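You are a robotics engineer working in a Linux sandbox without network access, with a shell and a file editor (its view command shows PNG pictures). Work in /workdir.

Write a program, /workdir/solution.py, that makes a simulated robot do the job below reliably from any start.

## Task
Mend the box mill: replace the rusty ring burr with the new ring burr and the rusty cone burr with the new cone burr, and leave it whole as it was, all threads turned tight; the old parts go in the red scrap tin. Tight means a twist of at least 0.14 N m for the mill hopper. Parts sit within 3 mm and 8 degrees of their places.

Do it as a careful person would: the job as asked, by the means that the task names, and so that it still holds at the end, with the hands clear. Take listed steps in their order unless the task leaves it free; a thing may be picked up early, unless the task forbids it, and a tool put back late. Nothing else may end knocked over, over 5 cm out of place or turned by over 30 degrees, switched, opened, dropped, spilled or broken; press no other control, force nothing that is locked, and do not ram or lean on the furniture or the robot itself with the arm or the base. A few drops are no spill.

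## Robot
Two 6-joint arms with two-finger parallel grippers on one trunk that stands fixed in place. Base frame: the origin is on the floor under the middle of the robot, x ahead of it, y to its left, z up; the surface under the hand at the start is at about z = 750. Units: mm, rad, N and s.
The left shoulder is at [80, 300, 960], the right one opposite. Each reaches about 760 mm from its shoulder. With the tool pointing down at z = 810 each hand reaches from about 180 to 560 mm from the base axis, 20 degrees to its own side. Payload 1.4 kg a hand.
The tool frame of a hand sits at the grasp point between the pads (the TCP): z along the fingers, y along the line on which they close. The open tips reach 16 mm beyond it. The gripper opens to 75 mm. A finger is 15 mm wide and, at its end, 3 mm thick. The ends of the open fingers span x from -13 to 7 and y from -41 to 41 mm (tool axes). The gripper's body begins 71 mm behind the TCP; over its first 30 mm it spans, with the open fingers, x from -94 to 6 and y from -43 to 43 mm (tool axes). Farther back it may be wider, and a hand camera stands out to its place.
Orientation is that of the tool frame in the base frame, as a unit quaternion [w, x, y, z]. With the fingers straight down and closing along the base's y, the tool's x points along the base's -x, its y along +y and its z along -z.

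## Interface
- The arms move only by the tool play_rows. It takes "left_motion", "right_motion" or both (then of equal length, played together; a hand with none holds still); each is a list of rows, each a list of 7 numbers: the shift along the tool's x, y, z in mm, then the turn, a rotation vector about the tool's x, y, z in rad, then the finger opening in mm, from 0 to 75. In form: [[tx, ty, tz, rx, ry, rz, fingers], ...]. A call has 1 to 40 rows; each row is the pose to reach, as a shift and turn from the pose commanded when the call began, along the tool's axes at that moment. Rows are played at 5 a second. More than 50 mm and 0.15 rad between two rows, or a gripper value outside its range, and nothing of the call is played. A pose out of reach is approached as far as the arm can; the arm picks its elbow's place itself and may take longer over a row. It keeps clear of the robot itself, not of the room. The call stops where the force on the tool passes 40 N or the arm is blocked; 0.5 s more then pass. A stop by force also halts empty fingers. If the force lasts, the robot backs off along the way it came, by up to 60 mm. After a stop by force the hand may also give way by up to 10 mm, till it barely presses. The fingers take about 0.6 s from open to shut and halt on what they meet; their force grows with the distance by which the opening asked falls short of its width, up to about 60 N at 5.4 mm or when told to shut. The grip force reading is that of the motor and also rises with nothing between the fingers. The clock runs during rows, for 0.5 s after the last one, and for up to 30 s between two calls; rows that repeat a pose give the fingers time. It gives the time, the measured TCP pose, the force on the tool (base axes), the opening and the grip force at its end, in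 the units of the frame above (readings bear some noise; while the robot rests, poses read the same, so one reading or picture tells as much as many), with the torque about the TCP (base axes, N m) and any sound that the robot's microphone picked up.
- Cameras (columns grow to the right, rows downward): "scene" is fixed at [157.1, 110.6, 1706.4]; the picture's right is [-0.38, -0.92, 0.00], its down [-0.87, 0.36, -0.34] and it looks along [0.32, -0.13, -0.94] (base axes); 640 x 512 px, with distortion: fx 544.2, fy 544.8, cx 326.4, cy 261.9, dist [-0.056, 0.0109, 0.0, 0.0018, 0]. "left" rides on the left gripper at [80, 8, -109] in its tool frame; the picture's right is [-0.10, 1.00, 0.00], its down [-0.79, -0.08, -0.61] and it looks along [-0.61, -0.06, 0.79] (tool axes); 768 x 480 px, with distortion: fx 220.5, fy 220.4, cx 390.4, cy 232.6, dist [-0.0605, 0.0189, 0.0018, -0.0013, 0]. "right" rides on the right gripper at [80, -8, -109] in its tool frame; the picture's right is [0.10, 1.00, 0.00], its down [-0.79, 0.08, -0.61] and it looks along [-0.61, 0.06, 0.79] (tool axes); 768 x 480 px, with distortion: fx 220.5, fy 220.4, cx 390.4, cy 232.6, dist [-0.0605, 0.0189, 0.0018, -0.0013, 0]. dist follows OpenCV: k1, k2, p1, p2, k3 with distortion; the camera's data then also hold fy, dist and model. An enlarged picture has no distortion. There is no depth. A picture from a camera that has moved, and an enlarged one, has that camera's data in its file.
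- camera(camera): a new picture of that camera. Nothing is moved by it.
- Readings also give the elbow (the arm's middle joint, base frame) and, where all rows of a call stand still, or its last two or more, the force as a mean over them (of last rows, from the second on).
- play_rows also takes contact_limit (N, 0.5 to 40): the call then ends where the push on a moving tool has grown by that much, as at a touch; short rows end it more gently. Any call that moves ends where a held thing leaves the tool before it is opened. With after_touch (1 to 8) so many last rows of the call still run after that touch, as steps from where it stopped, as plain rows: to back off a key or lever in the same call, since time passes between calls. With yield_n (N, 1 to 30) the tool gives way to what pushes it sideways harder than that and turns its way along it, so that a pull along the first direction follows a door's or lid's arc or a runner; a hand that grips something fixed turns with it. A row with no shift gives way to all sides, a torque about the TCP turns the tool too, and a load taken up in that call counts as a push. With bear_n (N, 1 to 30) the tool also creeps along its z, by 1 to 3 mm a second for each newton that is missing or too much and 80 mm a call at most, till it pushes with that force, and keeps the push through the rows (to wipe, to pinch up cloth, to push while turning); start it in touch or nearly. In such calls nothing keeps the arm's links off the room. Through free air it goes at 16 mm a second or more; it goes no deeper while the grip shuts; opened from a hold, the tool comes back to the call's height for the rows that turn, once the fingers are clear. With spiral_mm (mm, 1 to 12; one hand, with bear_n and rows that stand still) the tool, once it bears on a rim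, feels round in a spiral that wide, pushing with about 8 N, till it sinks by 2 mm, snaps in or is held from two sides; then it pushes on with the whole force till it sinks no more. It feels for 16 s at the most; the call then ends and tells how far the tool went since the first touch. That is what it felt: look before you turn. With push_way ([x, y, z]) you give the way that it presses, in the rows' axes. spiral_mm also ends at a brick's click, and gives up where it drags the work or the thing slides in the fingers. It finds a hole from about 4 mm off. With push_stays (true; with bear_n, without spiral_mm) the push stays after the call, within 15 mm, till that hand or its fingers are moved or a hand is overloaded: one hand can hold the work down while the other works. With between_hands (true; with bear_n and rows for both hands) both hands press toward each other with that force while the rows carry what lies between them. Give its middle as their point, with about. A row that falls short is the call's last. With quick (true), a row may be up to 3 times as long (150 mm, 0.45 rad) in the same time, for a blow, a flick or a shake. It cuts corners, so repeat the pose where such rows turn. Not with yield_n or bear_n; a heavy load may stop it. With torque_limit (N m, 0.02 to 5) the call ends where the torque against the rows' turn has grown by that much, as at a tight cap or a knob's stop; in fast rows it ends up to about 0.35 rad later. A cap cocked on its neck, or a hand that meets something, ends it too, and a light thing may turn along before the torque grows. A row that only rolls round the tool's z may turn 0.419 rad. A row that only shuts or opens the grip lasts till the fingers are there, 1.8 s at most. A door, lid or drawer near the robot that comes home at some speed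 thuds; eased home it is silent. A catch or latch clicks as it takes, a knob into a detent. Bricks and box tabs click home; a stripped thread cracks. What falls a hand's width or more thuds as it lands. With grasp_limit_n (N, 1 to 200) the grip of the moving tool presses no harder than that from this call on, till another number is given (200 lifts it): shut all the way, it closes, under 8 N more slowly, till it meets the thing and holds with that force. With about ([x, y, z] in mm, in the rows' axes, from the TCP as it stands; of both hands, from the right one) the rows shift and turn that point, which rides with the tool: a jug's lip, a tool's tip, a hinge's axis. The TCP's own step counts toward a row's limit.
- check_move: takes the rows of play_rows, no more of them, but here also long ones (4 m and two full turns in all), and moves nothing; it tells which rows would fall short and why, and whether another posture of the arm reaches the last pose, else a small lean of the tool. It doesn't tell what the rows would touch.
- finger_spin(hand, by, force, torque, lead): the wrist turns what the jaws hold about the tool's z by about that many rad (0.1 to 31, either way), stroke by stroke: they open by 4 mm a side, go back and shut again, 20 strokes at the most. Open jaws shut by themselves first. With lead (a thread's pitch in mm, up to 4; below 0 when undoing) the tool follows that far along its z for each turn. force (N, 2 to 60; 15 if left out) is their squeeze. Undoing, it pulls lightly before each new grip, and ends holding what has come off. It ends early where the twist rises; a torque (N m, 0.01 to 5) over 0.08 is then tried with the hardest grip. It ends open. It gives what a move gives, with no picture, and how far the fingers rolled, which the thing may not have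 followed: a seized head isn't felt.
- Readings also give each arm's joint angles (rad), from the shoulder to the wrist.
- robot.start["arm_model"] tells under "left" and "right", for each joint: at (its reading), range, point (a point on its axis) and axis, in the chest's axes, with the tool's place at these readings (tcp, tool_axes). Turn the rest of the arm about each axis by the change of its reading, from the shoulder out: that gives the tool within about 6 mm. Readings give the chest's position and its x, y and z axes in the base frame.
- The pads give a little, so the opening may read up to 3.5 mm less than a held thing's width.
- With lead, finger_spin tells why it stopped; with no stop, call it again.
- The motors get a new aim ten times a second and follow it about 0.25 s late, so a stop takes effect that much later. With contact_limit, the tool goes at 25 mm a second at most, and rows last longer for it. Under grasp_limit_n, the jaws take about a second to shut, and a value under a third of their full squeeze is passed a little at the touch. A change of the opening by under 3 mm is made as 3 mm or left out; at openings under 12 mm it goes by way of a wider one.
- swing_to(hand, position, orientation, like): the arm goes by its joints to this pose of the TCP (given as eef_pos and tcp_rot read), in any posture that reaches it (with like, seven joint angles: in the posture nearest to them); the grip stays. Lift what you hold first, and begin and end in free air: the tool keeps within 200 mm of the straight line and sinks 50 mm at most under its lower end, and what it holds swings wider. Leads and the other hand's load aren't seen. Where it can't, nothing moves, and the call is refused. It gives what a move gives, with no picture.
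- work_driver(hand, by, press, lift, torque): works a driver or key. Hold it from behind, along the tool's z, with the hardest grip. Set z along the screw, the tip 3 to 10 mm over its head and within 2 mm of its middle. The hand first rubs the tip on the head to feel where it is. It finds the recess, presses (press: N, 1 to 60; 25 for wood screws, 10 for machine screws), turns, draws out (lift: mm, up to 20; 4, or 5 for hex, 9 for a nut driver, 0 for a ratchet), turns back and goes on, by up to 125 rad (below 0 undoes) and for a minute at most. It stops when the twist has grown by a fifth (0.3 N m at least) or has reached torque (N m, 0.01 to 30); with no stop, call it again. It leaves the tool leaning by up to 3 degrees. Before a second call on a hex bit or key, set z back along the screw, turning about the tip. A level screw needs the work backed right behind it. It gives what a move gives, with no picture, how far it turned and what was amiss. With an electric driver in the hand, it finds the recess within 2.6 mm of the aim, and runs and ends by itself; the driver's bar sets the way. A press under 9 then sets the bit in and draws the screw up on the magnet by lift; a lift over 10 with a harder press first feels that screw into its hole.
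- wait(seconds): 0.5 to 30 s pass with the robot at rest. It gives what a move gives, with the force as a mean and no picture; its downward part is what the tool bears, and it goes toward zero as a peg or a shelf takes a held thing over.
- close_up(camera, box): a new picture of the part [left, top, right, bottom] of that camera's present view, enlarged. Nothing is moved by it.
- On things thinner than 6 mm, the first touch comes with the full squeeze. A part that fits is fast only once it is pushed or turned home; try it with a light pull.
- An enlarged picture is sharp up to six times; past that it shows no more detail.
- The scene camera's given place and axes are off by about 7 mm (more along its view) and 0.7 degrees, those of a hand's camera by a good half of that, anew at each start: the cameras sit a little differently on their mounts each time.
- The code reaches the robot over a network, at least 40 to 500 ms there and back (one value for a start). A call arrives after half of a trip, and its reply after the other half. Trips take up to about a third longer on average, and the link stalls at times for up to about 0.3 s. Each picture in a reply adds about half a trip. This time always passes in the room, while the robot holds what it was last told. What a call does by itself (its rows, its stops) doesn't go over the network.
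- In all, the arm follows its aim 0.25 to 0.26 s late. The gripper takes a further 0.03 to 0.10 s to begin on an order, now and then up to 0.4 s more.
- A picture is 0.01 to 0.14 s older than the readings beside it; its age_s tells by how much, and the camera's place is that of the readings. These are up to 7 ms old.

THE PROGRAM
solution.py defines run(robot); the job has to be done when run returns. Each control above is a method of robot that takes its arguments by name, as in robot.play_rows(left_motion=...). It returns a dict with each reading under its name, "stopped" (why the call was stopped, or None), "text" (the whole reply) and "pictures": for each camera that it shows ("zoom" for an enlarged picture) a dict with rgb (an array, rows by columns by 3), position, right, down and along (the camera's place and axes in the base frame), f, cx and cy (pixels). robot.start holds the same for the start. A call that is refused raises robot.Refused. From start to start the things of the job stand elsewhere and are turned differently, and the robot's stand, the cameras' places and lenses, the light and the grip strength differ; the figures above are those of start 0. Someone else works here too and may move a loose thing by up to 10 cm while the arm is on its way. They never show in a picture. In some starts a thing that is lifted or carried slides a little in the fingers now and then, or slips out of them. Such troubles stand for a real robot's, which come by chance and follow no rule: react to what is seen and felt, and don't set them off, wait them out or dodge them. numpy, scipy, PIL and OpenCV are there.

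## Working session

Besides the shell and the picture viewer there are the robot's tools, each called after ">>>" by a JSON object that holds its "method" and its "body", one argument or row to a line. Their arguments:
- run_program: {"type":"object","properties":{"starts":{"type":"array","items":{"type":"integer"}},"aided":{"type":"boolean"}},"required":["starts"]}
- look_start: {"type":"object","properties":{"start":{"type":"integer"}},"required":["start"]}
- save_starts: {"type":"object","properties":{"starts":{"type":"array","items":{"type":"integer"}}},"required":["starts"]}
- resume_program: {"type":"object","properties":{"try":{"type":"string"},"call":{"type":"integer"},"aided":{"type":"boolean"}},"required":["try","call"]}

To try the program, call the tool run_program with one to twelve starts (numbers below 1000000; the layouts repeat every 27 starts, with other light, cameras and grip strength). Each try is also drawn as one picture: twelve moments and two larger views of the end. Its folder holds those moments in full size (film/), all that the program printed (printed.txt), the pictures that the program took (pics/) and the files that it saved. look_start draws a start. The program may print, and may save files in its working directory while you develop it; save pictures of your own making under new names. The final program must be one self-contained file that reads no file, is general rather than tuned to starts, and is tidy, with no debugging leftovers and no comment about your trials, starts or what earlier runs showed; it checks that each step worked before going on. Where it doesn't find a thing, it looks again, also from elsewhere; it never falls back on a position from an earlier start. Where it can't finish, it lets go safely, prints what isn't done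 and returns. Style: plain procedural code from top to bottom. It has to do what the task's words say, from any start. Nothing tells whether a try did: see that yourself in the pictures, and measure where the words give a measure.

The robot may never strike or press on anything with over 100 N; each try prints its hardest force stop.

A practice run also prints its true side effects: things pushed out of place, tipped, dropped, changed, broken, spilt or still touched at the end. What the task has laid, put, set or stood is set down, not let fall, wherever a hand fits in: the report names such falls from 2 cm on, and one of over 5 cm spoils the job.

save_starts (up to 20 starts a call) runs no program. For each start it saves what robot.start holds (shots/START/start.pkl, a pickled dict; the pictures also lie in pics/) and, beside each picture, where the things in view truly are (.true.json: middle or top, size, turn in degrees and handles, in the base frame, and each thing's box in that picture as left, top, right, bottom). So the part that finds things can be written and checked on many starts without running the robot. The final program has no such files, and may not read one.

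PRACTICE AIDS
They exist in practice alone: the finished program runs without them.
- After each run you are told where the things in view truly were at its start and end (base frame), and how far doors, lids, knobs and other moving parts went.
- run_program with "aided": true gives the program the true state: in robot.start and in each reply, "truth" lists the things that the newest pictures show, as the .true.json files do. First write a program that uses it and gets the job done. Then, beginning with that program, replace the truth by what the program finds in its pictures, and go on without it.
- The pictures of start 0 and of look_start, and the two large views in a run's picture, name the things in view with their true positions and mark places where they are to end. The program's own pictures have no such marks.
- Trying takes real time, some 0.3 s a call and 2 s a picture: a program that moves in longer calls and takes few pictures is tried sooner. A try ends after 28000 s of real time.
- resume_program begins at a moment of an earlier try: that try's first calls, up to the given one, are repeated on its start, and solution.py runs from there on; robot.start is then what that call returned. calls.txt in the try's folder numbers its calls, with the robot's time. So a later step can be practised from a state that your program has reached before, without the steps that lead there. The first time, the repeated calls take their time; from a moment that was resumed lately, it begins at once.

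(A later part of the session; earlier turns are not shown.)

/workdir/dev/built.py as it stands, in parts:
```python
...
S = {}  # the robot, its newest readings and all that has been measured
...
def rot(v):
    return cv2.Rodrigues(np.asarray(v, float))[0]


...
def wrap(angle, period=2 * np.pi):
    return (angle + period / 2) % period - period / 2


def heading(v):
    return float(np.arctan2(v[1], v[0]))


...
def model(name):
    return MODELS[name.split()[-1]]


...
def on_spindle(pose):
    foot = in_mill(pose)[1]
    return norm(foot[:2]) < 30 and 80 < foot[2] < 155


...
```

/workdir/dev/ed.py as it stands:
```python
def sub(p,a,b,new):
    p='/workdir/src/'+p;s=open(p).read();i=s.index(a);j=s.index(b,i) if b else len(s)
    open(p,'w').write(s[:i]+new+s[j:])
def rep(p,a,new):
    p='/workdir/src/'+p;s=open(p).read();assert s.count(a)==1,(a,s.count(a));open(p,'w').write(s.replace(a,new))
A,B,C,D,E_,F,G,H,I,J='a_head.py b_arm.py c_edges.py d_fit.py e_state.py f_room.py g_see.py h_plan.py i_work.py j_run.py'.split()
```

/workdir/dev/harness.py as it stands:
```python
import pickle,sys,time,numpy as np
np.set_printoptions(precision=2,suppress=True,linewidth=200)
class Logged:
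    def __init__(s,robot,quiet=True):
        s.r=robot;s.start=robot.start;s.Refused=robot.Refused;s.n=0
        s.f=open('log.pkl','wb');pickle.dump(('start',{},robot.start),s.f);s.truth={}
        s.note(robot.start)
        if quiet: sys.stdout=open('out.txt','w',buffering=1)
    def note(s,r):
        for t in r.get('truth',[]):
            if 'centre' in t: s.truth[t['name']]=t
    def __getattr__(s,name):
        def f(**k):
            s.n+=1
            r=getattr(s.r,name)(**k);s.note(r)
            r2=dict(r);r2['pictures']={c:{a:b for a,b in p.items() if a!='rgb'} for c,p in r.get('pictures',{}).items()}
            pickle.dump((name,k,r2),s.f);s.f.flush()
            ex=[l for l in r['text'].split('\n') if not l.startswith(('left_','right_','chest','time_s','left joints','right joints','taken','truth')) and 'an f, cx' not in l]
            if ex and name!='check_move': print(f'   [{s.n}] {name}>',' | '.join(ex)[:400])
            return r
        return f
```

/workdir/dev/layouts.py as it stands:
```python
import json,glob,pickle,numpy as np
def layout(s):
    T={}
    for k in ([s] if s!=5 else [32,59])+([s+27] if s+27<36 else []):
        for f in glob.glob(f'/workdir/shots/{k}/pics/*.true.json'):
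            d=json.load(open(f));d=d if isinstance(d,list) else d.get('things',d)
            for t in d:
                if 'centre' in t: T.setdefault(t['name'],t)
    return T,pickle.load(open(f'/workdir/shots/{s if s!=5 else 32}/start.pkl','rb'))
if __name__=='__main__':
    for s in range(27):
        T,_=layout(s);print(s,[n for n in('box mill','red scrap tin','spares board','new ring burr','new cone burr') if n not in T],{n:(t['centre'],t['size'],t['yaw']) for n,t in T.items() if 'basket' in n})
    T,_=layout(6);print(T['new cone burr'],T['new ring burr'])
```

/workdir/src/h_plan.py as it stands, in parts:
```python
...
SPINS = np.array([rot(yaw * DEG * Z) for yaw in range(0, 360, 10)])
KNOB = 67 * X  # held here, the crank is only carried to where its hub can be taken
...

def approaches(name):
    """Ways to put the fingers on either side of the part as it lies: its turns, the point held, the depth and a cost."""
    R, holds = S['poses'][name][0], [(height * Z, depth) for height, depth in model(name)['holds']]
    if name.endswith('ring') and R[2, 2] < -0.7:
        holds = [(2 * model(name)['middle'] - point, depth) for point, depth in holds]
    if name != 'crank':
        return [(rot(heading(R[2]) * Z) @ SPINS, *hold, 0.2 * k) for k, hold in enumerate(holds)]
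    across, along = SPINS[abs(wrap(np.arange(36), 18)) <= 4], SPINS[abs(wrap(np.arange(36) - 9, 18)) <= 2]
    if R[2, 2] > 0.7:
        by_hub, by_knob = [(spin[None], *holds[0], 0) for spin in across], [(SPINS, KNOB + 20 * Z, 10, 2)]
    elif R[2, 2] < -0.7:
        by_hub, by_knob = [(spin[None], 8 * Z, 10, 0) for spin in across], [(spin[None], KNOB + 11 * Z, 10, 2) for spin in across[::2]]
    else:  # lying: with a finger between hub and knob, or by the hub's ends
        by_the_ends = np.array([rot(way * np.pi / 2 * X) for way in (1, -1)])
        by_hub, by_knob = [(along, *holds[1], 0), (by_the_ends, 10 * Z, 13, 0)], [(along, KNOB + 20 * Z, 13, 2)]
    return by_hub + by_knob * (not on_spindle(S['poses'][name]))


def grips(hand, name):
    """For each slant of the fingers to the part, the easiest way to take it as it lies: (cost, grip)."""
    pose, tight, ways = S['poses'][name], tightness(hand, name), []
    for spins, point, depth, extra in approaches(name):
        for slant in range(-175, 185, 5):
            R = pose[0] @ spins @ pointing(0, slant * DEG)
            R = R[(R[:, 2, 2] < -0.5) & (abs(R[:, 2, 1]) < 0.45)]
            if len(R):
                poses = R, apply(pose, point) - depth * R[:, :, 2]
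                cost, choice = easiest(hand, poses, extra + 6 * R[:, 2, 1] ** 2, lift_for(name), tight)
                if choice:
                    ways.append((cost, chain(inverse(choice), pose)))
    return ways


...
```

>>> {"method": "run_program", "body": {
  "starts": [3,14,24,9],
  "aided": true
}}

```text
start 3: the program ran to its end; ended at 625 s after 398 calls; force stops 0; side effects: none; picture: runs/041_start3/film.png
truly, at the start (base frame, mm): box mill middle [549.0, 174.0, 826.0], turned -145.0 degrees; new ring burr middle [516.0, -193.0, 776.0], turned 178.0 degrees; new cone burr middle [454.0, -273.0, 783.0], turned -63.0 degrees; mill hopper middle [549.0, 174.0, 860.0], turned -145.0 degrees; mill crank middle [521.0, 154.0, 906.0], turned -145.0 degrees; rusty ring burr middle [549.0, 174.0, 845.0], turned -145.0 degrees; rusty cone burr middle [549.0, 174.0, 852.0], turned -145.0 degrees; red scrap tin top [442.0, -61.0, 754.0], turned 54.0 degrees; spares board middle [488.0, -250.0, 758.0], turned -90.0 degrees; red scrap tin middle [442.0, -61.0, 764.0], turned 54.0 degrees; shallow washing basket middle [410.0, 640.0, 772.0], turned 0.0 degrees; blue gym shorts middle [420.0, 648.0, 785.0], its own corners (two of the hem, then the upper outer ends) [[451.0, 691.0, 755.0], [353.0, 671.0, 755.0], [354.0, 709.0, 774.0], [430.0, 758.0, 756.0]], the middle of its top edge [334.0, 646.0, 807.0], 21% lying open
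truly, at the end (base frame, mm): box mill middle [549.0, 174.0, 826.0], turned -145.0 degrees; new ring burr middle [350.0, 90.0, 760.0], turned -163.0 degrees; new cone burr middle [454.0, -273.0, 783.0], turned -63.0 degrees; mill hopper middle [549.0, 174.0, 860.0], turned -145.0 degrees; mill crank middle [521.0, 154.0, 906.0], turned -145.0 degrees; rusty ring burr middle [549.0, 174.0, 845.0], turned -145.0 degrees; rusty cone burr middle [549.0, 174.0, 852.0], turned -145.0 degrees; red scrap tin top [442.0, -61.0, 754.0], turned 54.0 degrees; blue gym shorts middle [420.0, 648.0, 785.0], its own corners (two of the hem, then the upper outer ends) [[451.0, 691.0, 755.0], [353.0, 671.0, 755.0], [354.0, 709.0, 774.0], [430.0, 758.0, 756.0]], the middle of its top edge [334.0, 646.0, 807.0], 21% lying open; shallow washing basket middle [410.0, 640.0, 772.0], turned 0.0 degrees; spares board middle [488.0, -250.0, 758.0], turned -90.0 degrees

start 14: the program ran to its end; ended at 587 s after 337 calls; force stops 0; side effects: none; picture: runs/041_start14/film.png
truly, at the start (base frame, mm): box mill middle [512.0, 204.0, 826.0], turned -64.0 degrees; new ring burr middle [529.0, -302.0, 776.0], turned -19.0 degrees; new cone burr middle [407.0, -188.0, 759.0], turned -76.0 degrees; mill hopper middle [512.0, 204.0, 860.0], turned -64.0 degrees; mill crank middle [528.0, 173.0, 906.0], turned -64.0 degrees; rusty ring burr middle [512.0, 204.0, 845.0], turned -64.0 degrees; rusty cone burr middle [512.0, 204.0, 852.0], turned -64.0 degrees; red scrap tin top [561.0, -1.0, 754.0], turned -39.0 degrees; spares board middle [488.0, -250.0, 758.0], turned -90.0 degrees; shallow washing basket middle [410.0, 640.0, 772.0], turned 0.0 degrees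; red scrap tin middle [561.0, -1.0, 764.0], turned -39.0 degrees; blue gym shorts middle [420.0, 648.0, 785.0], its own corners (two of the hem, then the upper outer ends) [[451.0, 691.0, 755.0], [353.0, 671.0, 755.0], [354.0, 709.0, 774.0], [430.0, 758.0, 756.0]], the middle of its top edge [334.0, 646.0, 807.0], 21% lying open
truly, at the end (base frame, mm): box mill middle [512.0, 204.0, 826.0], turned -64.0 degrees; new ring burr middle [342.0, 50.0, 760.0], turned -7.0 degrees; new cone burr middle [407.0, -188.0, 759.0], turned -76.0 degrees; mill hopper middle [512.0, 204.0, 860.0], turned -64.0 degrees; mill crank middle [528.0, 173.0, 906.0], turned -64.0 degrees; rusty ring burr middle [512.0, 204.0, 845.0], turned -64.0 degrees; rusty cone burr middle [512.0, 204.0, 852.0], turned -64.0 degrees; red scrap tin top [561.0, -1.0, 754.0], turned -39.0 degrees; blue gym shorts middle [420.0, 648.0, 785.0], its own corners (two of the hem, then the upper outer ends) [[451.0, 691.0, 755.0], [353.0, 671.0, 755.0], [354.0, 709.0, 774.0], [430.0, 758.0, 756.0]], the middle of its top edge [334.0, 646.0, 807.0], 21% lying open; shallow washing basket middle [410.0, 640.0, 772.0], turned 0.0 degrees; spares board middle [488.0, -250.0, 758.0], turned -90.0 degrees

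start 24: the program ran to its end; ended at 708 s after 344 calls; force stops 0; side effects: none; picture: runs/041_start24/film.png
truly, at the start (base frame, mm): box mill middle [518.0, 244.0, 826.0], turned -68.0 degrees; new ring burr middle [517.0, -137.0, 776.0], turned 54.0 degrees; new cone burr middle [540.0, -248.0, 783.0], turned -136.0 degrees; mill hopper middle [518.0, 244.0, 860.0], turned -68.0 degrees; mill crank middle [531.0, 212.0, 906.0], turned -68.0 degrees; rusty ring burr middle [518.0, 244.0, 845.0], turned -68.0 degrees; rusty cone burr middle [518.0, 244.0, 852.0], turned -68.0 degrees; red scrap tin top [618.0, 27.0, 754.0], turned -81.0 degrees; spares board middle [538.0, -200.0, 758.0], turned -90.0 degrees; red scrap tin middle [618.0, 27.0, 764.0], turned -81.0 degrees; shallow washing basket middle [460.0, 690.0, 772.0], turned 0.0 degrees; blue gym shorts middle [470.0, 698.0, 785.0], its own corners (two of the hem, then the upper outer ends) [[501.0, 741.0, 755.0], [403.0, 721.0, 755.0], [404.0, 759.0, 774.0], [480.0, 808.0, 756.0]], the middle of its top edge [384.0, 696.0, 807.0], 21% lying open
truly, at the end (base frame, mm): box mill middle [519.0, 244.0, 826.0], turned -68.0 degrees; new ring burr middle [358.0, 96.0, 760.0], turned 71.0 degrees; new cone burr middle [540.0, -248.0, 783.0], turned -136.0 degrees; mill hopper middle [519.0, 244.0, 860.0], turned -68.0 degrees; mill crank middle [531.0, 212.0, 906.0], turned -68.0 degrees; rusty ring burr middle [519.0, 244.0, 845.0], turned -68.0 degrees; rusty cone burr middle [519.0, 244.0, 852.0], turned -68.0 degrees; red scrap tin top [618.0, 27.0, 754.0], turned -81.0 degrees; blue gym shorts middle [470.0, 698.0, 785.0], its own corners (two of the hem, then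 the upper outer ends) [[501.0, 741.0, 755.0], [403.0, 721.0, 755.0], [404.0, 759.0, 774.0], [480.0, 808.0, 756.0]], the middle of its top edge [384.0, 696.0, 807.0], 21% lying open; shallow washing basket middle [460.0, 690.0, 772.0], turned 0.0 degrees; spares board middle [538.0, -200.0, 758.0], turned -90.0 degrees
/workdir/dev/core.py:33: RuntimeWarning: invalid value encountered in arccos
  dbg('PLAN',name,hand,'->',goal,cost,'slant %.0f'%(np.arccos(-grip[0][2,2])/DEG),'| from',f(chain(S['poses'][name],inverse(grip))),'| to',f(chain(pose,inverse(grip))),'lean %.0f'%(lean(pose)/DEG))

start 9: the program ran to its end; ended at 487 s after 263 calls; force stops 0; side effects: none; picture: runs/041_start9/film.png
truly, at the start (base frame, mm): box mill middle [431.0, 229.0, 826.0], turned -53.0 degrees; new ring burr middle [480.0, -145.0, 776.0], turned 44.0 degrees; new cone burr middle [452.0, -226.0, 783.0], turned -103.0 degrees; mill hopper middle [431.0, 229.0, 860.0], turned -53.0 degrees; mill crank middle [451.0, 201.0, 906.0], turned -53.0 degrees; rusty ring burr middle [431.0, 229.0, 845.0], turned -53.0 degrees; rusty cone burr middle [431.0, 229.0, 852.0], turned -53.0 degrees; red scrap tin top [468.0, 2.0, 754.0], turned 37.0 degrees; spares board middle [438.0, -200.0, 758.0], turned -90.0 degrees; red scrap tin middle [468.0, 2.0, 764.0], turned 37.0 degrees; shallow washing basket middle [360.0, 690.0, 772.0], turned 0.0 degrees; blue gym shorts middle [370.0, 698.0, 785.0], its own corners (two of the hem, then the upper outer ends) [[401.0, 741.0, 755.0], [303.0, 721.0, 755.0], [304.0, 759.0, 774.0], [380.0, 808.0, 756.0]], the middle of its top edge [284.0, 696.0, 807.0], 21% lying open
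truly, at the end (base frame, mm): box mill middle [431.0, 229.0, 826.0], turned -53.0 degrees; new ring burr middle [342.0, 113.0, 760.0], turned -66.0 degrees; new cone burr middle [452.0, -226.0, 783.0], turned -103.0 degrees; mill hopper middle [431.0, 229.0, 860.0], turned -53.0 degrees; mill crank middle [452.0, 201.0, 906.0], turned -52.0 degrees; rusty ring burr middle [431.0, 229.0, 845.0], turned -53.0 degrees; rusty cone burr middle [431.0, 228.0, 852.0], turned -53.0 degrees; red scrap tin top [468.0, 2.0, 754.0], turned 37.0 degrees; blue gym shorts middle [370.0, 698.0, 785.0], its own corners (two of the hem, then the upper outer ends) [[401.0, 741.0, 755.0], [303.0, 721.0, 755.0], [304.0, 759.0, 774.0], [380.0, 808.0, 756.0]], the middle of its top edge [284.0, 696.0, 807.0], 21% lying open; shallow washing basket middle [360.0, 690.0, 772.0], turned 0.0 degrees; spares board middle [438.0, -200.0, 758.0], turned -90.0 degrees
```

```bash
cd /workdir; cp dev/solution_039.py solution.py; for d in runs/041_*; do echo == $d; grep -E 'RESULT|Trouble|PLAN|Error' $d/out.txt | sed -E "s/'name': '[a-z ]*', //" | cut -c1-215 | tail -n +6; done
```

```text
== runs/041_start14
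[89] PLAN crank left -> table 2.19 slant 15 | from [510. 197. 913.] tilt 15 q [ 1.13  1.06  1.55 -0.25] | to [347. 189. 771.] tilt 15 q [ 2.25  0.24  1.57 -0.2 ] lean 0
[99] PLAN crank left -> table 1.42 slant 12 | from [509. 196. 936.] tilt 15 q [ 1.04  1.16  1.55 -0.25] | to [348. 189. 772.] tilt 12 q [ 2.19  0.32  1.58 -0.2 ] lean 0
RESULT ['bring', 'crank', 'table'] True {'centre': [364.0, 164.0, 765.0], 'size': [89.0, 22.0, 30.0], 'yaw': -70.0, 'tilt': 0, 'foot_top_z': [750.0, 780.0]}
[106] PLAN crank left -> table 3.33 slant 10 | from [374. 127. 779.] tilt 9 q [ 1.89  0.54  1.53 -0.57] | to [377. 129. 780.] tilt 10 q [ 1.89  0.51  1.55 -0.41] lean 0
[114] PLAN crank left -> table 0.96 slant 10 | from [374. 126. 819.] tilt 10 q [ 1.84  0.67  1.5  -0.58] | to [378. 129. 780.] tilt 10 q [ 1.89  0.51  1.53 -0.4 ] lean 0
RESULT ['move', 'crank', 'table', True] True {'centre': [363.0, 165.0, 765.0], 'size': [89.0, 22.0, 30.0], 'yaw': -59.0, 'tilt': 0, 'foot_top_z': [750.0, 780.0]}
[122] PLAN crank right -> side 5.89 slant 30 | from [377. 125. 779.] tilt 29 q [ 1.34  0.33  1.67 -0.01] | to [ 328. -101.  792.] tilt 50 q [2.21 0.21 0.74 1.47] lean 80
[146] PLAN crank right -> side 3.51 slant 29 | from [355. 141. 825.] tilt 30 q [1.32 0.42 1.65 0.02] | to [328. -97. 795.] tilt 43 q [2.24 0.21 0.86 1.55] lean 72
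Trouble: the crank is not where it was
[179] PLAN crank right -> side 2.82 slant 90 | from [389. -81. 778.] tilt 9 q [1.7  0.54 1.69 0.51] | to [387. -85. 774.] tilt 10 q [1.72 0.54 1.73 0.66] lean 90
[188] PLAN crank right -> side 2.62 slant 86 | from [390. -81. 817.] tilt 9 q [1.63 0.69 1.71 0.52] | to [388. -86. 774.] tilt 10 q [1.77 0.48 1.65 0.64] lean 90
RESULT ['move', 'crank', 'side'] True {'centre': [374.0, -94.0, 760.0], 'size': [89.0, 22.0, 30.0], 'yaw': 169.0, 'tilt': 93, 'foot_top_z': [748.0, 773.0]}
[196] PLAN crank right -> side 4.28 slant 95 | from [323. -82. 778.] tilt 6 q [ 1.71  0.75  1.67 -0.66] | to [328. -59. 776.] tilt 5 q [ 1.78  0.56  1.62 -0.03] lean 100
[214] PLAN crank right -> side 1.94 slant 96 | from [321. -84. 818.] tilt 4 q [ 1.7   0.84  1.62 -0.7 ] | to [328. -58. 775.] tilt 4 q [ 1.75  0.58  1.61 -0.03] lean 100
RESULT ['move', 'crank', 'side', True] True {'centre': [373.0, -89.0, 760.0], 'size': [89.0, 22.0, 30.0], 'yaw': 128.0, 'tilt': 93, 'foot_top_z': [748.0, 773.0]}
[227] PLAN crank left -> table 5.12 slant 65 | from [324. -62. 777.] tilt 28 q [ 1.13  1.1   2.07 -1.29] | to [323. 153. 781.] tilt 47 q [ 2.65 -0.31  0.97 -0.83] lean 18
[240] PLAN crank left -> table 1.59 slant 54 | from [340. -79. 817.] tilt 32 q [ 0.9   1.29  2.14 -1.3 ] | to [323. 153. 779.] tilt 44 q [ 2.62 -0.26  1.04 -0.78] lean 10
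RESULT ['move', 'crank', 'table', True] True {'centre': [359.0, 166.0, 765.0], 'size': [89.0, 22.0, 30.0], 'yaw': -159.0, 'tilt': 0, 'foot_top_z': [750.0, 780.0]}
RESULT ['bring', 'crank', 'table'] True {'centre': [359.0, 166.0, 765.0], 'size': [89.0, 22.0, 30.0], 'yaw': -159.0, 'tilt': 0, 'foot_top_z': [750.0, 780.0]}
[247] PLAN new ring left -> side 2.88 slant 25 | from [319.  57. 783.] tilt 26 q [ 1.44  1.1   1.95 -0.84] | to [426. 319. 782.] tilt 47 q [ 2.57 -0.61  1.64 -0.02] lean 72
Trouble: the new ring is not where it was
[259] PLAN new ring left -> side 2.78 slant 30 | from [296.  97. 777.] tilt 29 q [ 1.66  1.    1.97 -0.78] | to [426. 326. 780.] tilt 50 q [ 2.53 -0.56  1.15 -0.48] lean 80
[267] PLAN new ring left -> side 2.13 slant 30 | from [295.  97. 818.] tilt 31 q [ 1.65  1.12  2.   -0.75] | to [426. 323. 779.] tilt 50 q [ 2.59 -0.7   1.33 -0.3 ] lean 80
RESULT ['move', 'new ring', 'side'] True {'centre': [434.0, 314.0, 771.0], 'size': [42.0, 42.0, 20.0], 'yaw': 78.0, 'tilt': 90, 'foot_top_z': [746.0, 795.0]}
[275] PLAN new ring left -> side 1.96 slant 65 | from [424. 309. 778.] tilt 25 q [ 2.18  0.1   1.5  -0.3 ] | to [315.  50. 780.] tilt 25 q [ 2.21  0.11  1.47 -0.36] lean 90
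[283] PLAN new ring left -> side 1.43 slant 65 | from [425. 308. 818.] tilt 25 q [ 2.12  0.28  1.5  -0.3 ] | to [315.  50. 781.] tilt 25 q [ 2.2   0.12  1.47 -0.36] lean 90
RESULT ['move', 'new ring', 'table', False, True] True {'centre': [326.0, 48.0, 771.0], 'size': [42.0, 42.0, 20.0], 'yaw': 29.0, 'tilt': 90, 'foot_top_z': [743.0, 798.0]}
[290] PLAN new ring left -> table 2.25 slant 50 | from [318.  52. 779.] tilt 40 q [ 2.47 -0.33  1.36 -0.36] | to [337.  36. 778.] tilt 40 q [ 1.32  1.15  2.2  -0.98] lean 10
[298] PLAN new ring left -> table 1.57 slant 48 | from [318.  53. 817.] tilt 40 q [ 2.43 -0.15  1.35 -0.37] | to [337.  35. 778.] tilt 38 q [ 1.34  1.13  2.18 -1.  ] lean 10
RESULT ['bring', 'new ring', 'table'] True {'centre': [342.0, 50.0, 760.0], 'size': [42.0, 42.0, 20.0], 'yaw': -7.0, 'tilt': 0, 'foot_top_z': [750.0, 770.0]}
[306] PLAN crank left -> mill 2.77 slant 10 | from [391. 172. 771.] tilt 11 q [ 1.95  0.64  1.42 -1.75] | to [511. 197. 913.] tilt 10 q [ 0.92  1.24  1.58 -0.24] lean 0
[315] PLAN crank left -> mill 0.86 slant 11 | from [390. 172. 809.] tilt 11 q [ 1.88  0.81  1.42 -1.74] | to [512. 196. 912.] tilt 11 q [ 0.94  1.22  1.57 -0.26] lean 0
RESULT ['bring', 'crank', 'mill'] True {'centre': [528.0, 173.0, 906.0], 'size': [89.0, 22.0, 30.0], 'yaw': -64.0, 'tilt': 0, 'foot_top_z': [891.0, 921.0]}
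== runs/041_start24
[82] PLAN crank left -> table 2.27 slant 15 | from [504. 252. 912.] tilt 15 q [ 1.23  0.98  1.45 -0.3 ] | to [351. 215. 771.] tilt 15 q [2.26 0.21 1.67 0.51] lean 0
[91] PLAN crank left -> table 1.56 slant 14 | from [505. 253. 937.] tilt 15 q [ 1.13  1.08  1.45 -0.3 ] | to [353. 215. 772.] tilt 14 q [2.24 0.22 1.65 0.51] lean 0
RESULT ['bring', 'crank', 'table'] True {'centre': [401.0, 193.0, 765.0], 'size': [89.0, 22.0, 30.0], 'yaw': -30.0, 'tilt': 0, 'foot_top_z': [750.0, 780.0]}
[98] PLAN crank left -> table 3.89 slant 30 | from [411. 180. 778.] tilt 30 q [2.15 0.09 1.91 0.77] | to [365. 170. 779.] tilt 30 q [ 2.34 -0.    1.21 -0.6 ] lean 0
[106] PLAN crank left -> table 1.18 slant 29 | from [411. 179. 818.] tilt 29 q [2.11 0.23 1.88 0.76] | to [366. 169. 778.] tilt 29 q [ 2.32  0.03  1.2  -0.6 ] lean 0
RESULT ['move', 'crank', 'table', True] True {'centre': [393.0, 192.0, 765.0], 'size': [89.0, 22.0, 30.0], 'yaw': -111.0, 'tilt': 0, 'foot_top_z': [750.0, 780.0]}
[113] PLAN crank left -> side 9.25 slant 30 | from [367. 170. 779.] tilt 30 q [ 2.31  0.04  1.19 -0.61] | to [454. 393. 780.] tilt 28 q [ 2.23 -0.11  1.39  1.58] lean 45
[122] PLAN crank left -> side 6.65 slant 30 | from [365. 170. 818.] tilt 29 q [ 2.26  0.22  1.18 -0.61] | to [454. 391. 781.] tilt 29 q [ 2.24 -0.13  1.39  1.59] lean 45
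Trouble: the crank is not where it was
[141] PLAN crank left -> side 3.68 slant 90 | from [411. 342. 772.] tilt 11 q [1.97 0.4  1.65 0.76] | to [350. 189. 774.] tilt 10 q [2.14 0.36 1.66 0.75] lean 90
[149] PLAN crank left -> side 2.63 slant 90 | from [410. 340. 811.] tilt 12 q [1.96 0.5  1.63 0.75] | to [349. 188. 775.] tilt 10 q [2.15 0.36 1.65 0.76] lean 90
RESULT ['move', 'crank', 'side'] True {'centre': [397.0, 200.0, 760.0], 'size': [89.0, 22.0, 30.0], 'yaw': 19.0, 'tilt': 93, 'foot_top_z': [748.0, 773.0]}
[157] PLAN crank left -> side 5.66 slant 95 | from [410. 220. 774.] tilt 10 q [ 1.95  0.42  1.68 -0.79] | to [407.  27. 776.] tilt 5 q [ 1.28  0.8   1.52 -0.29] lean 100
[167] PLAN crank left -> side 2.14 slant 93 | from [411. 220. 813.] tilt 11 q [ 1.89  0.58  1.71 -0.78] | to [407.  26. 774.] tilt 3 q [ 0.99  1.06  1.57 -0.28] lean 90
RESULT ['move', 'crank', 'side', True] True {'centre': [391.0, 0.0, 760.0], 'size': [89.0, 22.0, 30.0], 'yaw': 29.0, 'tilt': 93, 'foot_top_z': [748.0, 773.0]}
[176] PLAN crank left -> table 4.55 slant 50 | from [402.  33. 775.] tilt 43 q [ 2.16 -0.31  1.23 -0.31] | to [345. 213. 781.] tilt 40 q [2.06 0.59 0.9  1.21] lean 10
[184] PLAN crank left -> table 1.71 slant 49 | from [403.  34. 812.] tilt 45 q [ 2.15 -0.22  1.2  -0.31] | to [344. 214. 782.] tilt 39 q [2.07 0.59 0.91 1.22] lean 10
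RESULT ['move', 'crank', 'table', True] True {'centre': [393.0, 197.0, 765.0], 'size': [89.0, 22.0, 30.0], 'yaw': 169.0, 'tilt': 0, 'foot_top_z': [750.0, 780.0]}
RESULT ['bring', 'crank', 'table'] True {'centre': [393.0, 197.0, 765.0], 'size': [89.0, 22.0, 30.0], 'yaw': 169.0, 'tilt': 0, 'foot_top_z': [750.0, 780.0]}
[193] PLAN new ring left -> side 2.78 slant 25 | from [360.  95. 782.] tilt 26 q [ 1.44  1.02  1.91 -0.78] | to [351.  71. 782.] tilt 47 q [ 2.54 -0.62  1.34 -0.13] lean 72
[204] PLAN new ring left -> side 2.35 slant 25 | from [340.  91. 819.] tilt 22 q [ 1.52  1.05  1.84 -0.78] | to [351.  71. 781.] tilt 47 q [ 2.54 -0.63  1.35 -0.12] lean 72
RESULT ['move', 'new ring', 'side'] True {'centre': [377.0, 65.0, 771.0], 'size': [42.0, 42.0, 20.0], 'yaw': -142.0, 'tilt': 90, 'foot_top_z': [743.0, 798.0]}
[213] PLAN new ring right -> table 3.28 slant 130 | from [365.  65. 781.] tilt 39 q [1.23 0.92 0.91 1.42] | to [356.  95. 768.] tilt 40 q [ 1.86 -0.1   1.64  0.01] lean 170
[230] PLAN new ring right -> table 1.72 slant 130 | from [386.  69. 824.] tilt 40 q [1.01 1.15 0.9  1.38] | to [354.  92. 770.] tilt 40 q [ 1.88 -0.1   1.64  0.01] lean 170
RESULT ['move', 'new ring', 'table', False, True] True {'centre': [358.0, 97.0, 763.0], 'size': [42.0, 42.0, 20.0], 'yaw': 27.0, 'tilt': 171, 'foot_top_z': [749.0, 778.0]}
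[239] PLAN new ring right -> side 3.1 slant 145 | from [360. 101. 780.] tilt 36 q [ 1.73  0.08  1.55 -0.08] | to [ 379. -167.  783.] tilt 37 q [ 1.47  1.15  2.1  -0.86] lean 108
[253] PLAN new ring right -> side 2.67 slant 145 | from [361. 100. 822.] tilt 36 q [ 1.69  0.22  1.55 -0.08] | to [ 379. -166.  783.] tilt 37 q [ 1.46  1.17  2.09 -0.86] lean 108
[265] PLAN new ring right -> table 2.05 slant 50 | from [ 385. -189.  781.] tilt 40 q [2.01 0.56 0.9  1.33] | to [357.  96. 778.] tilt 40 q [ 1.85 -0.07  1.58 -0.06] lean 10
[283] PLAN new ring right -> table 1.25 slant 50 | from [ 384. -190.  815.] tilt 40 q [2.01 0.67 0.9  1.34] | to [357.  96. 778.] tilt 40 q [ 1.84 -0.06  1.58 -0.06] lean 10
RESULT ['bring', 'new ring', 'table'] True {'centre': [358.0, 96.0, 760.0], 'size': [42.0, 42.0, 20.0], 'yaw': 71.0, 'tilt': 0, 'foot_top_z': [750.0, 770.0]}
[299] PLAN crank left -> mill 3.13 slant 25 | from [407. 199. 770.] tilt 25 q [ 2.14  0.12  1.29 -0.54] | to [505. 247. 912.] tilt 25 q [1.15 1.19 1.98 1.5 ] lean 0
Trouble: the crank is not where it was
[313] PLAN crank left -> mill 4.57 slant nan | from [406. 228. 772.] tilt 0 q [ 1.86  0.6   1.55 -1.08] | to [507. 251. 913.] tilt 0 q [0.97 1.32 1.55 1.34] lean 0
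[321] PLAN crank left -> mill 1.63 slant 0 | from [406. 228. 809.] tilt 0 q [ 1.81  0.73  1.55 -1.08] | to [507. 251. 911.] tilt 0 q [0.99 1.31 1.55 1.33] lean 0
RESULT ['bring', 'crank', 'mill'] True {'centre': [531.0, 212.0, 906.0], 'size': [89.0, 22.0, 30.0], 'yaw': -68.0, 'tilt': 0, 'foot_top_z': [891.0, 921.0]}
== runs/041_start3
[82] PLAN crank left -> table 2.6 slant 25 | from [565. 183. 913.] tilt 25 q [1.05 0.97 1.61 0.2 ] | to [435. 182. 771.] tilt 25 q [2.04 0.25 1.76 0.55] lean 0
[92] PLAN crank left -> table 2.04 slant 25 | from [564. 181. 933.] tilt 24 q [0.93 1.08 1.61 0.2 ] | to [435. 182. 770.] tilt 25 q [2.04 0.25 1.75 0.55] lean 0
RESULT ['bring', 'crank', 'table'] True {'centre': [398.0, 150.0, 765.0], 'size': [89.0, 22.0, 30.0], 'yaw': -130.0, 'tilt': 0, 'foot_top_z': [750.0, 780.0]}
[99] PLAN crank left -> table 3.45 slant 15 | from [396. 133. 779.] tilt 14 q [ 1.92  0.5   1.44 -0.33] | to [400. 130. 780.] tilt 15 q [ 1.92  0.47  1.49 -0.15] lean 0
[109] PLAN crank left -> table 1.08 slant 15 | from [395. 132. 819.] tilt 14 q [ 1.87  0.64  1.43 -0.34] | to [406. 126. 781.] tilt 15 q [1.88 0.49 1.51 0.  ] lean 0
RESULT ['move', 'crank', 'table', True] True {'centre': [399.0, 150.0, 765.0], 'size': [89.0, 22.0, 30.0], 'yaw': -110.0, 'tilt': 0, 'foot_top_z': [750.0, 780.0]}
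[118] PLAN crank left -> side 6.11 slant 30 | from [404. 128. 779.] tilt 30 q [ 2.19  0.08  1.4  -0.17] | to [451. 186. 773.] tilt 42 q [1.95 0.38 0.82 1.78] lean 72
[127] PLAN crank left -> side 4.06 slant 29 | from [403. 130. 818.] tilt 29 q [ 2.14  0.25  1.38 -0.18] | to [451. 185. 773.] tilt 43 q [1.94 0.38 0.8  1.75] lean 72
Trouble: the crank is not where it was
[147] PLAN crank left -> side 3.57 slant 90 | from [379. 158. 773.] tilt 11 q [2.   0.51 1.63 0.66] | to [392. 144. 774.] tilt 10 q [1.89 0.62 1.69 1.  ] lean 90
[154] PLAN crank left -> side 2.88 slant 88 | from [378. 156. 811.] tilt 11 q [1.96 0.64 1.62 0.66] | to [392. 144. 773.] tilt 11 q [1.93 0.57 1.67 0.99] lean 90
RESULT ['move', 'crank', 'side'] True {'centre': [402.0, 161.0, 760.0], 'size': [89.0, 22.0, 30.0], 'yaw': 30.0, 'tilt': 93, 'foot_top_z': [748.0, 773.0]}
[161] PLAN crank left -> side 5.88 slant 90 | from [445. 186. 773.] tilt 10 q [ 1.67  0.7   1.69 -0.57] | to [429. 276. 775.] tilt 10 q [1.87 0.57 1.56 0.13] lean 100
[169] PLAN crank left -> side 1.95 slant 91 | from [445. 189. 812.] tilt 11 q [ 1.66  0.78  1.69 -0.57] | to [429. 277. 776.] tilt 9 q [1.85 0.59 1.55 0.13] lean 100
Trouble: the crank is not where it was
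[188] PLAN crank left -> side 4.93 slant 80 | from [431. 272. 774.] tilt 12 q [1.9  0.51 1.58 0.11] | to [412. 199. 775.] tilt 20 q [2.1  0.28 1.58 0.17] lean 100
[197] PLAN crank left -> side 2.33 slant 80 | from [429. 274. 811.] tilt 13 q [1.88 0.62 1.58 0.1 ] | to [412. 199. 775.] tilt 20 q [2.1  0.28 1.58 0.17] lean 100
RESULT ['move', 'crank', 'side', True] True {'centre': [399.0, 158.0, 760.0], 'size': [89.0, 22.0, 30.0], 'yaw': 80.0, 'tilt': 93, 'foot_top_z': [748.0, 773.0]}
[205] PLAN crank left -> table 5.08 slant 50 | from [410. 200. 769.] tilt 43 q [ 2.54 -0.48  1.66  0.17] | to [387. 179. 781.] tilt 40 q [1.75 0.91 0.91 1.16] lean 10
[214] PLAN crank left -> table 1.76 slant 50 | from [409. 200. 808.] tilt 43 q [ 2.51 -0.27  1.66  0.17] | to [388. 180. 782.] tilt 40 q [1.74 0.92 0.92 1.16] lean 10
RESULT ['move', 'crank', 'table', True] True {'centre': [397.0, 154.0, 765.0], 'size': [89.0, 22.0, 30.0], 'yaw': 160.0, 'tilt': 0, 'foot_top_z': [750.0, 780.0]}
RESULT ['bring', 'crank', 'table'] True {'centre': [397.0, 154.0, 765.0], 'size': [89.0, 22.0, 30.0], 'yaw': 160.0, 'tilt': 0, 'foot_top_z': [750.0, 780.0]}
[221] PLAN new ring right -> side 3.09 slant 40 | from [337.  76. 778.] tilt 41 q [ 2.03 -0.27  1.56  0.07] | to [ 341. -214.  782.] tilt 40 q [2.21 0.43 0.87 1.33] lean 80
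[242] PLAN new ring right -> side 2.47 slant 40 | from [337.  74. 816.] tilt 40 q [ 2.   -0.12  1.57  0.07] | to [ 341. -214.  780.] tilt 40 q [2.21 0.43 0.87 1.34] lean 80
RESULT ['move', 'new ring', 'side'] True {'centre': [364.0, -195.0, 771.0], 'size': [42.0, 42.0, 20.0], 'yaw': 2.0, 'tilt': 90, 'foot_top_z': [742.0, 800.0]}
[260] PLAN new ring right -> table 4.82 slant 125 | from [ 351. -196.  783.] tilt 36 q [ 1.85  0.77  2.1  -0.69] | to [335.  74. 768.] tilt 45 q [ 2.11 -0.44  1.57  0.07] lean 170
[279] PLAN new ring right -> table 2.05 slant 125 | from [ 351. -199.  819.] tilt 36 q [ 1.84  0.87  2.1  -0.7 ] | to [336.  75. 769.] tilt 45 q [ 2.11 -0.44  1.57  0.07] lean 170
RESULT ['move', 'new ring', 'table', False, True] True {'centre': [351.0, 89.0, 760.0], 'size': [42.0, 42.0, 20.0], 'yaw': -77.0, 'tilt': 180, 'foot_top_z': [750.0, 770.0]}
[291] PLAN new ring right -> side 3.47 slant 140 | from [340.  80. 778.] tilt 41 q [ 2.   -0.24  1.62  0.13] | to [ 367. -270.  783.] tilt 32 q [1.62 1.03 1.18 0.72] lean 108
[309] PLAN new ring right -> side 2.9 slant 140 | from [339.  80. 816.] tilt 41 q [ 1.97 -0.11  1.62  0.13] | to [ 367. -270.  783.] tilt 32 q [1.62 1.03 1.18 0.72] lean 108
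[327] PLAN new ring right -> table 2.46 slant 60 | from [ 361. -251.  783.] tilt 30 q [ 2.38  0.21  2.07 -1.62] | to [336.  75. 777.] tilt 50 q [ 2.19 -0.57  1.51  0.01] lean 10
[345] PLAN new ring right -> table 1.54 slant 60 | from [ 360. -251.  821.] tilt 30 q [ 2.37  0.36  2.07 -1.63] | to [336.  74. 778.] tilt 50 q [ 2.19 -0.56  1.51  0.01] lean 10
RESULT ['bring', 'new ring', 'table'] True {'centre': [350.0, 90.0, 760.0], 'size': [42.0, 42.0, 20.0], 'yaw': -163.0, 'tilt': 0, 'foot_top_z': [750.0, 770.0]}
[362] PLAN crank left -> mill 2.33 slant 25 | from [446. 154. 770.] tilt 25 q [ 1.94  0.29  1.33 -0.43] | to [564. 180. 912.] tilt 25 q [1.02 1.   1.68 0.38] lean 0
[372] PLAN crank left -> mill 0.85 slant 25 | from [446. 152. 807.] tilt 24 q [ 1.88  0.44  1.33 -0.44] | to [563. 180. 910.] tilt 25 q [1.04 0.99 1.68 0.38] lean 0
RESULT ['bring', 'crank', 'mill'] True {'centre': [521.0, 154.0, 906.0], 'size': [89.0, 22.0, 30.0], 'yaw': -145.0, 'tilt': 0, 'foot_top_z': [891.0, 921.0]}
== runs/041_start9
[69] PLAN crank left -> table 2.32 slant 5 | from [429. 235. 913.] tilt 5 q [ 1.43  1.11  1.53 -0.04] | to [329. 339. 771.] tilt 5 q [2.24 0.42 1.57 0.51] lean 0
[79] PLAN crank left -> table 1.52 slant 5 | from [429. 236. 935.] tilt 4 q [ 1.34  1.21  1.52 -0.04] | to [330. 340. 773.] tilt 5 q [2.24 0.42 1.56 0.51] lean 0
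RESULT ['bring', 'crank', 'table'] True {'centre': [369.0, 332.0, 765.0], 'size': [89.0, 22.0, 30.0], 'yaw': 0.0, 'tilt': 0, 'foot_top_z': [750.0, 780.0]}
[86] PLAN crank left -> table 4.34 slant 30 | from [396. 345. 776.] tilt 29 q [ 2.18  0.29  1.06 -1.04] | to [362. 374. 779.] tilt 30 q [ 2.5  -0.12  1.69  0.3 ] lean 0
[93] PLAN crank left -> table 1.43 slant 30 | from [397. 345. 820.] tilt 30 q [ 2.18  0.39  1.08 -1.03] | to [361. 373. 780.] tilt 30 q [ 2.49 -0.1   1.73  0.3 ] lean 0
RESULT ['move', 'crank', 'table', True] True {'centre': [366.0, 336.0, 765.0], 'size': [89.0, 22.0, 30.0], 'yaw': 79.0, 'tilt': 0, 'foot_top_z': [750.0, 780.0]}
[100] PLAN crank left -> side 9.71 slant 40 | from [365. 380. 779.] tilt 39 q [ 2.39  0.09  0.92 -1.05] | to [341. 327. 781.] tilt 21 q [ 2.63 -0.04  1.46  1.43] lean 45
[107] PLAN crank left -> side 7.59 slant 38 | from [364. 381. 818.] tilt 39 q [ 2.33  0.3   0.91 -1.07] | to [370. 132. 780.] tilt 22 q [ 1.58  1.1   1.66 -1.77] lean 45
Trouble: the crank is not where it was
[126] PLAN crank left -> side 4.31 slant 90 | from [307. 164. 773.] tilt 6 q [2.19 0.42 1.52 0.  ] | to [340. 364. 774.] tilt 5 q [ 2.21  0.47  1.45 -1.  ] lean 90
[134] PLAN crank left -> side 3.47 slant 86 | from [306. 166. 812.] tilt 7 q [ 2.13  0.59  1.45 -0.02] | to [364. 127. 774.] tilt 6 q [ 1.89  0.54  1.56 -0.46] lean 90
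RESULT ['move', 'crank', 'side'] True {'centre': [380.0, 92.0, 760.0], 'size': [89.0, 22.0, 30.0], 'yaw': -60.0, 'tilt': 93, 'foot_top_z': [748.0, 773.0]}
[144] PLAN crank right -> side 5.33 slant 80 | from [389.  67. 776.] tilt 9 q [0.98 0.96 1.6  0.28] | to [350. -86. 775.] tilt 20 q [ 2.09  0.31  1.36 -0.6 ] lean 100
[157] PLAN crank right -> side 2.24 slant 79 | from [402.  59. 817.] tilt 14 q [1.07 0.92 1.61 0.24] | to [350. -85. 775.] tilt 21 q [ 2.09  0.29  1.34 -0.59] lean 100
RESULT ['move', 'crank', 'side', True] True {'centre': [312.0, -65.0, 760.0], 'size': [89.0, 22.0, 30.0], 'yaw': -22.0, 'tilt': 93, 'foot_top_z': [748.0, 773.0]}
[169] PLAN crank right -> table 5.39 slant 50 | from [349. -90. 772.] tilt 45 q [ 2.48 -0.34  1.07 -0.59] | to [287. -59. 781.] tilt 40 q [2.26 0.28 0.85 1.59] lean 10
[177] PLAN crank right -> table 2.35 slant 50 | from [349. -92. 811.] tilt 43 q [ 2.44 -0.14  1.1  -0.59] | to [288. -59. 783.] tilt 40 q [2.24 0.32 0.85 1.59] lean 10
RESULT ['move', 'crank', 'table', True] True {'centre': [310.0, -41.0, 765.0], 'size': [89.0, 22.0, 30.0], 'yaw': -160.0, 'tilt': 0, 'foot_top_z': [750.0, 780.0]}
RESULT ['bring', 'crank', 'table'] True {'centre': [310.0, -41.0, 765.0], 'size': [89.0, 22.0, 30.0], 'yaw': -160.0, 'tilt': 0, 'foot_top_z': [750.0, 780.0]}
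[185] PLAN new ring left -> side 3.33 slant 40 | from [299.  66. 780.] tilt 39 q [ 2.49 -0.23  1.15 -0.52] | to [349. 112. 781.] tilt 40 q [ 2.1   0.4   2.22 -1.49] lean 80
[195] PLAN new ring left -> side 2.74 slant 40 | from [287.  70. 814.] tilt 40 q [ 2.52 -0.12  1.13 -0.5 ] | to [349. 112. 781.] tilt 40 q [ 2.1   0.4   2.23 -1.49] lean 80
RESULT ['move', 'new ring', 'side'] True {'centre': [352.0, 122.0, 771.0], 'size': [42.0, 42.0, 20.0], 'yaw': 126.0, 'tilt': 90, 'foot_top_z': [744.0, 797.0]}
[203] PLAN new ring left -> side 2.01 slant 65 | from [341. 121. 781.] tilt 24 q [2.12 0.45 1.93 1.27] | to [333.  89. 780.] tilt 25 q [ 2.26  0.07  1.4  -0.27] lean 90
[212] PLAN new ring left -> side 1.37 slant 65 | from [340. 123. 815.] tilt 24 q [2.07 0.6  1.94 1.26] | to [333.  89. 780.] tilt 25 q [ 2.27  0.06  1.4  -0.28] lean 90
RESULT ['move', 'new ring', 'table', False, True] True {'centre': [340.0, 72.0, 771.0], 'size': [42.0, 42.0, 20.0], 'yaw': 35.0, 'tilt': 90, 'foot_top_z': [744.0, 798.0]}
[219] PLAN new ring left -> table 2.34 slant 45 | from [332.  90. 778.] tilt 45 q [ 2.61 -0.56  1.25 -0.28] | to [318. 136. 779.] tilt 35 q [ 1.85  0.84  2.05 -0.94] lean 10
[226] PLAN new ring left -> table 1.63 slant 44 | from [331.  91. 819.] tilt 45 q [ 2.58 -0.32  1.24 -0.28] | to [335. 115. 779.] tilt 34 q [ 2.01  0.58  2.11 -1.3 ] lean 10
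RESULT ['bring', 'new ring', 'table'] True {'centre': [342.0, 113.0, 760.0], 'size': [42.0, 42.0, 20.0], 'yaw': -66.0, 'tilt': 0, 'foot_top_z': [750.0, 770.0]}
[233] PLAN crank left -> mill 1.41 slant 5 | from [351. -28. 776.] tilt 4 q [ 1.4   0.84  1.47 -1.17] | to [430. 235. 914.] tilt 5 q [ 1.43  1.11  1.52 -0.04] lean 0
[242] PLAN crank left -> mill 0.63 slant 5 | from [345. -24. 815.] tilt 7 q [ 1.42  0.91  1.42 -1.17] | to [430. 235. 914.] tilt 5 q [ 1.43  1.12  1.53 -0.03] lean 0
RESULT ['bring', 'crank', 'mill'] True {'centre': [452.0, 201.0, 906.0], 'size': [89.0, 22.0, 30.0], 'yaw': -52.0, 'tilt': 0, 'foot_top_z': [891.0, 921.0]}
```

```bash
cd /workdir; python3 - <<'EOF'
import sys; sys.path.insert(0,'dev')
from ed import *
s=open(H).read()
a=s.index('def approaches(name):');b=s.index('def grips(hand, name):')
new='''def approaches(name):
    """Ways to put the fingers on either side of the part as it lies: (turns, point held, depth, cost)."""
    R, holds = S['poses'][name][0], [(height * Z, depth) for height, depth in model(name)['holds']]
    if name.endswith('ring') and R[2, 2] < -0.7:
        holds = [(2 * model(name)['middle'] - point, depth) for point, depth in holds]
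    if name != 'crank':
        return [(rot(heading(R[2]) * Z) @ SPINS, *hold, 0.2 * k) for k, hold in enumerate(holds)]
    across, along = SPINS[abs(wrap(np.arange(36), 18)) <= 4], SPINS[abs(wrap(np.arange(36) - 9, 18)) <= 2]
    if R[2, 2] > 0.7:  # standing
        by_hub = [(spin[None], *holds[0], 0) for spin in across]
        by_knob = [(SPINS, KNOB + 20 * Z, 10, 2)]
    elif R[2, 2] < -0.7:  # upside down
        by_hub = [(spin[None], 8 * Z, 10, 0) for spin in across]
        by_knob = [(spin[None], KNOB + 11 * Z, 10, 2) for spin in across[::2]]
    else:  # lying: with a finger between hub and knob, or by the hub's ends
        by_the_ends = np.array([rot(way * np.pi / 2 * X) for way in (1, -1)])
        by_hub = [(along, *holds[1], 0), (by_the_ends, 10 * Z, 13, 0)]
        by_knob = [(along, KNOB + 20 * Z, 13, 2)]
    return by_hub if on_spindle(S['poses'][name]) else by_hub + by_knob


'''
open(H,'w').write(s[:a]+new+s[b:])
EOF
python3 dev/build.py go; awk 'length>120' solution.py; cd dev; timeout 560 python3 fake.py q 0 4 13 | tail; grep -n -E 'dbg|open\(|pickle|truth' ../solution.py
```

```text
1800 lines; longest 135 ; >130: 1
    """Ways to put the fingers on either side of the part as it lies: its turns, the point held, the depth and a cost."""
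        by_hub, by_knob = [(spin[None], 8 * Z, 10, 0) for spin in across], [(spin[None], KNOB + 11 * Z, 10, 2) for spin in across[::2]]
##### 0 calls 296 pics 94 t 519 cpu 18 {'basket': 127} plans 20
##### 4 calls 286 pics 90 t 507 cpu 17 {'basket': 81} plans 20
##### 13 calls 310 pics 98 t 541 cpu 22 {'basket': 147} plans 22Traceback (most recent call last):
  File "<stdin>", line 3, in <module>
FileNotFoundError: [Errno 2] No such file or directory: 'h_plan.py'
```

```bash
cd /workdir; grep -n -B14 -A16 'Trouble: the crank is not where' runs/041_start24/out.txt | tail -45 | cut -c1-230
```

```text
130-[138]   candidates crank [  0.82 433.76 364.14 759.44  90.09] [  0.36 439.65 370.31 759.18  85.9 ] [  0.3  431.05 365.39 766.57 159.97] [  0.24 436.18 371.52 764.26 170.4 ]
131-[138] travel left [417.87 363.83 837.85] rise 0 margin 30 rows 7
132-[140]   measure crank 0.81 moved [-0.7  1.9  0.5 -0.8 -1.3  0.2] at [420.6 337.  759.6]
133-[141]   scrutiny crank 0.74 mottled 0.08 [432.92 366.11 759.84] 91.61
134-[141] PLAN crank left -> side 3.68 slant 90 | from [411. 342. 772.] tilt 11 q [1.97 0.4  1.65 0.76] | to [350. 189. 774.] tilt 10 q [2.14 0.36 1.66 0.75] lean 90
135-[141] travel left [410.34 342.73 812.03] rise 0 margin 30 rows 10
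136-[143]   measure crank 0.82 moved [-0.9 -2.2  0.6 -0.9 -1.3 -0.5] at [419.7 334.8 760.2]
137-[146]     shut crank middle [432.3 363.8 760.3] lean 93 | true [447.0, 365.0, 760.0] y47.0 t93 F [-0.7, 0.5, 0.7] w 19.2
138-[149]   held crank 0.91 moved [-0.4  1.1 -1.8  0.6  0.1 -0.4] at [419.8 335.5 797.9]
139-[149] PLAN crank left -> side 2.63 slant 90 | from [410. 340. 811.] tilt 12 q [1.96 0.5  1.63 0.75] | to [349. 188. 775.] tilt 10 q [2.15 0.36 1.65 0.76] lean 90
140-[149] travel left [348.82 188.08 814.94] rise 125 margin 30 rows 16
141-[151]   held crank 0.82 moved [ 0.2 -0.2 -0.6  2.2  0.2  1.5] at [354.9 179.1 801.1]
142-[154]     down crank middle [381.6 199.8 764.5] lean 90 | true [398.0, 200.0, 763.0] y19.0 t92 F [-3.7, 0.8, 5.5] w 19.2
--
220-[275]     shut new ring middle [ 384.3 -175.9  771.7] lean 90 | true [377.0, -180.0, 770.0] y3.0 t90 F [0.8, 0.4, 1.0] w 39.5
221-[283]   held new ring 0.54 moved [-0.5  0.6 -1.   0.   0.  -0.2] at [ 382.7 -166.3  808.3]
222-[283] PLAN new ring right -> table 1.25 slant 50 | from [ 384. -190.  815.] tilt 40 q [2.01 0.67 0.9  1.34] | to [357.  96. 778.] tilt 40 q [ 1.84 -0.06  1.58 -0.06] lean 10
223-[283] travel right [357.42  96.49 817.82] rise 50 margin 30 rows 27
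224-[291]   held new ring 0.69 moved [-0.1 -0.5  0.1  0.  -0.1  0. ] at [358.7  96.  793.1]
225-[294]     down new ring middle [363.1 103.4 768.1] lean 9 | true [358.0, 96.0, 763.0] y72.0 t10 F [0.0, -0.5, 1.0] w 39.5
226-[299]   measure new ring 0.78 moved [ 3.3  3.9  5.5  1.3 -0.   0. ] at [363.3 103.9 755.5]
227-[299]     left new ring middle [363.3 103.7 765.5] lean 1 | true [358.0, 96.0, 760.0] y71.0 t0 F [0.5, 0.2, -0.7] w 61.6
228-RESULT ['bring', 'new ring', 'table'] True {'name': 'new ring burr', 'centre': [358.0, 96.0, 760.0], 'size': [42.0, 42.0, 20.0], 'yaw': 71.0, 'tilt': 0, 'foot_top_z': [750.0, 770.0]}
229-[299] ===== bring crank mill 589.8
230-[299] PLAN crank left -> mill 3.13 slant 25 | from [407. 199. 770.] tilt 25 q [ 2.14  0.12  1.29 -0.54] | to [505. 247. 912.] tilt 25 q [1.15 1.19 1.98 1.5 ] lean 0
231-[299] travel right [ 314.5  -439.03 1000.  ] rise 0 margin 30 rows 28
232-[301] travel left [406.83 198.84 810.06] rise 0 margin 30 rows 20
233-[303]   measure crank 0.13 moved [ 0.9 28.1  0.  -0.2  2.7  0.5] at [410.1 223.6 749.5]
234:Trouble: the crank is not where it was
235-[304] travel left [397.16 230.62 915.34] rise 0 margin 30 rows 9
236-[306] travel left [374.45 182.47 915.34] rise 0 margin 30 rows 16
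237-[308] travel left [375.62 211.35 915.34] rise 0 margin 30 rows 10
238-[310]   candidates crank [  0.82 385.86 248.71 759.65   0.71] [  0.35 388.22 250.51 760.82 173.97] [  0.32 393.34 253.95 759.01   1.29] [  0.3  437.86 225.02 760.98   3.38]
239-[310] travel left [370.71 253.5  838.06] rise 0 margin 30 rows 7
240-[312]   measure crank 0.87 moved [-2.  -0.   0.5  0.7  0.1 -0. ] at [405.5 227.8 750.3]
241-[313]   scrutiny crank 0.85 mottled 0.1 [383.87 248.58 760.42] 0.29
242-[313] PLAN crank left -> mill 4.57 slant nan | from [406. 228. 772.] tilt 0 q [ 1.86  0.6   1.55 -1.08] | to [507. 251. 913.] tilt 0 q [0.97 1.32 1.55 1.34] lean 0
243-[313] travel left [405.8  227.85 811.8 ] rise 50 margin 30 rows 16
244-[315]   measure crank 0.82 moved [ 1.  -0.3  0.2 -0.2 -0.1 -0.1] at [406.5 227.5 750.5]
245-[318]     shut crank middle [384.9 248.3 760.5] lean 0 | true [396.0, 246.0, 765.0] y136.0 t0 F [-0.2, 0.3, 0.0] w 18.5
246-[321]   held crank 0.89 moved [ 0.1  1.  -0.5  0.2 -0.2  0.4] at [406.1 228.5 788.9]
247-[321] PLAN crank left -> mill 1.63 slant 0 | from [406. 228. 809.] tilt 0 q [ 1.81  0.73  1.55 -1.08] | to [507. 251. 911.] tilt 0 q [0.99 1.31 1.55 1.33] lean 0
248-[321] travel left [506.78 251.26 937.38] rise 0 margin 30 rows 28
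249-[324]   measure mill 0.84 moved [-0.9  1.3  0.1  0.4  0.3  0.1] at [506.1 251.7 750.3]
250-[325]   held crank 0.91 moved [-0.1 -0.1 -0.   0.2  0.2  0.3] at [506.9 252.8 917.5]
```

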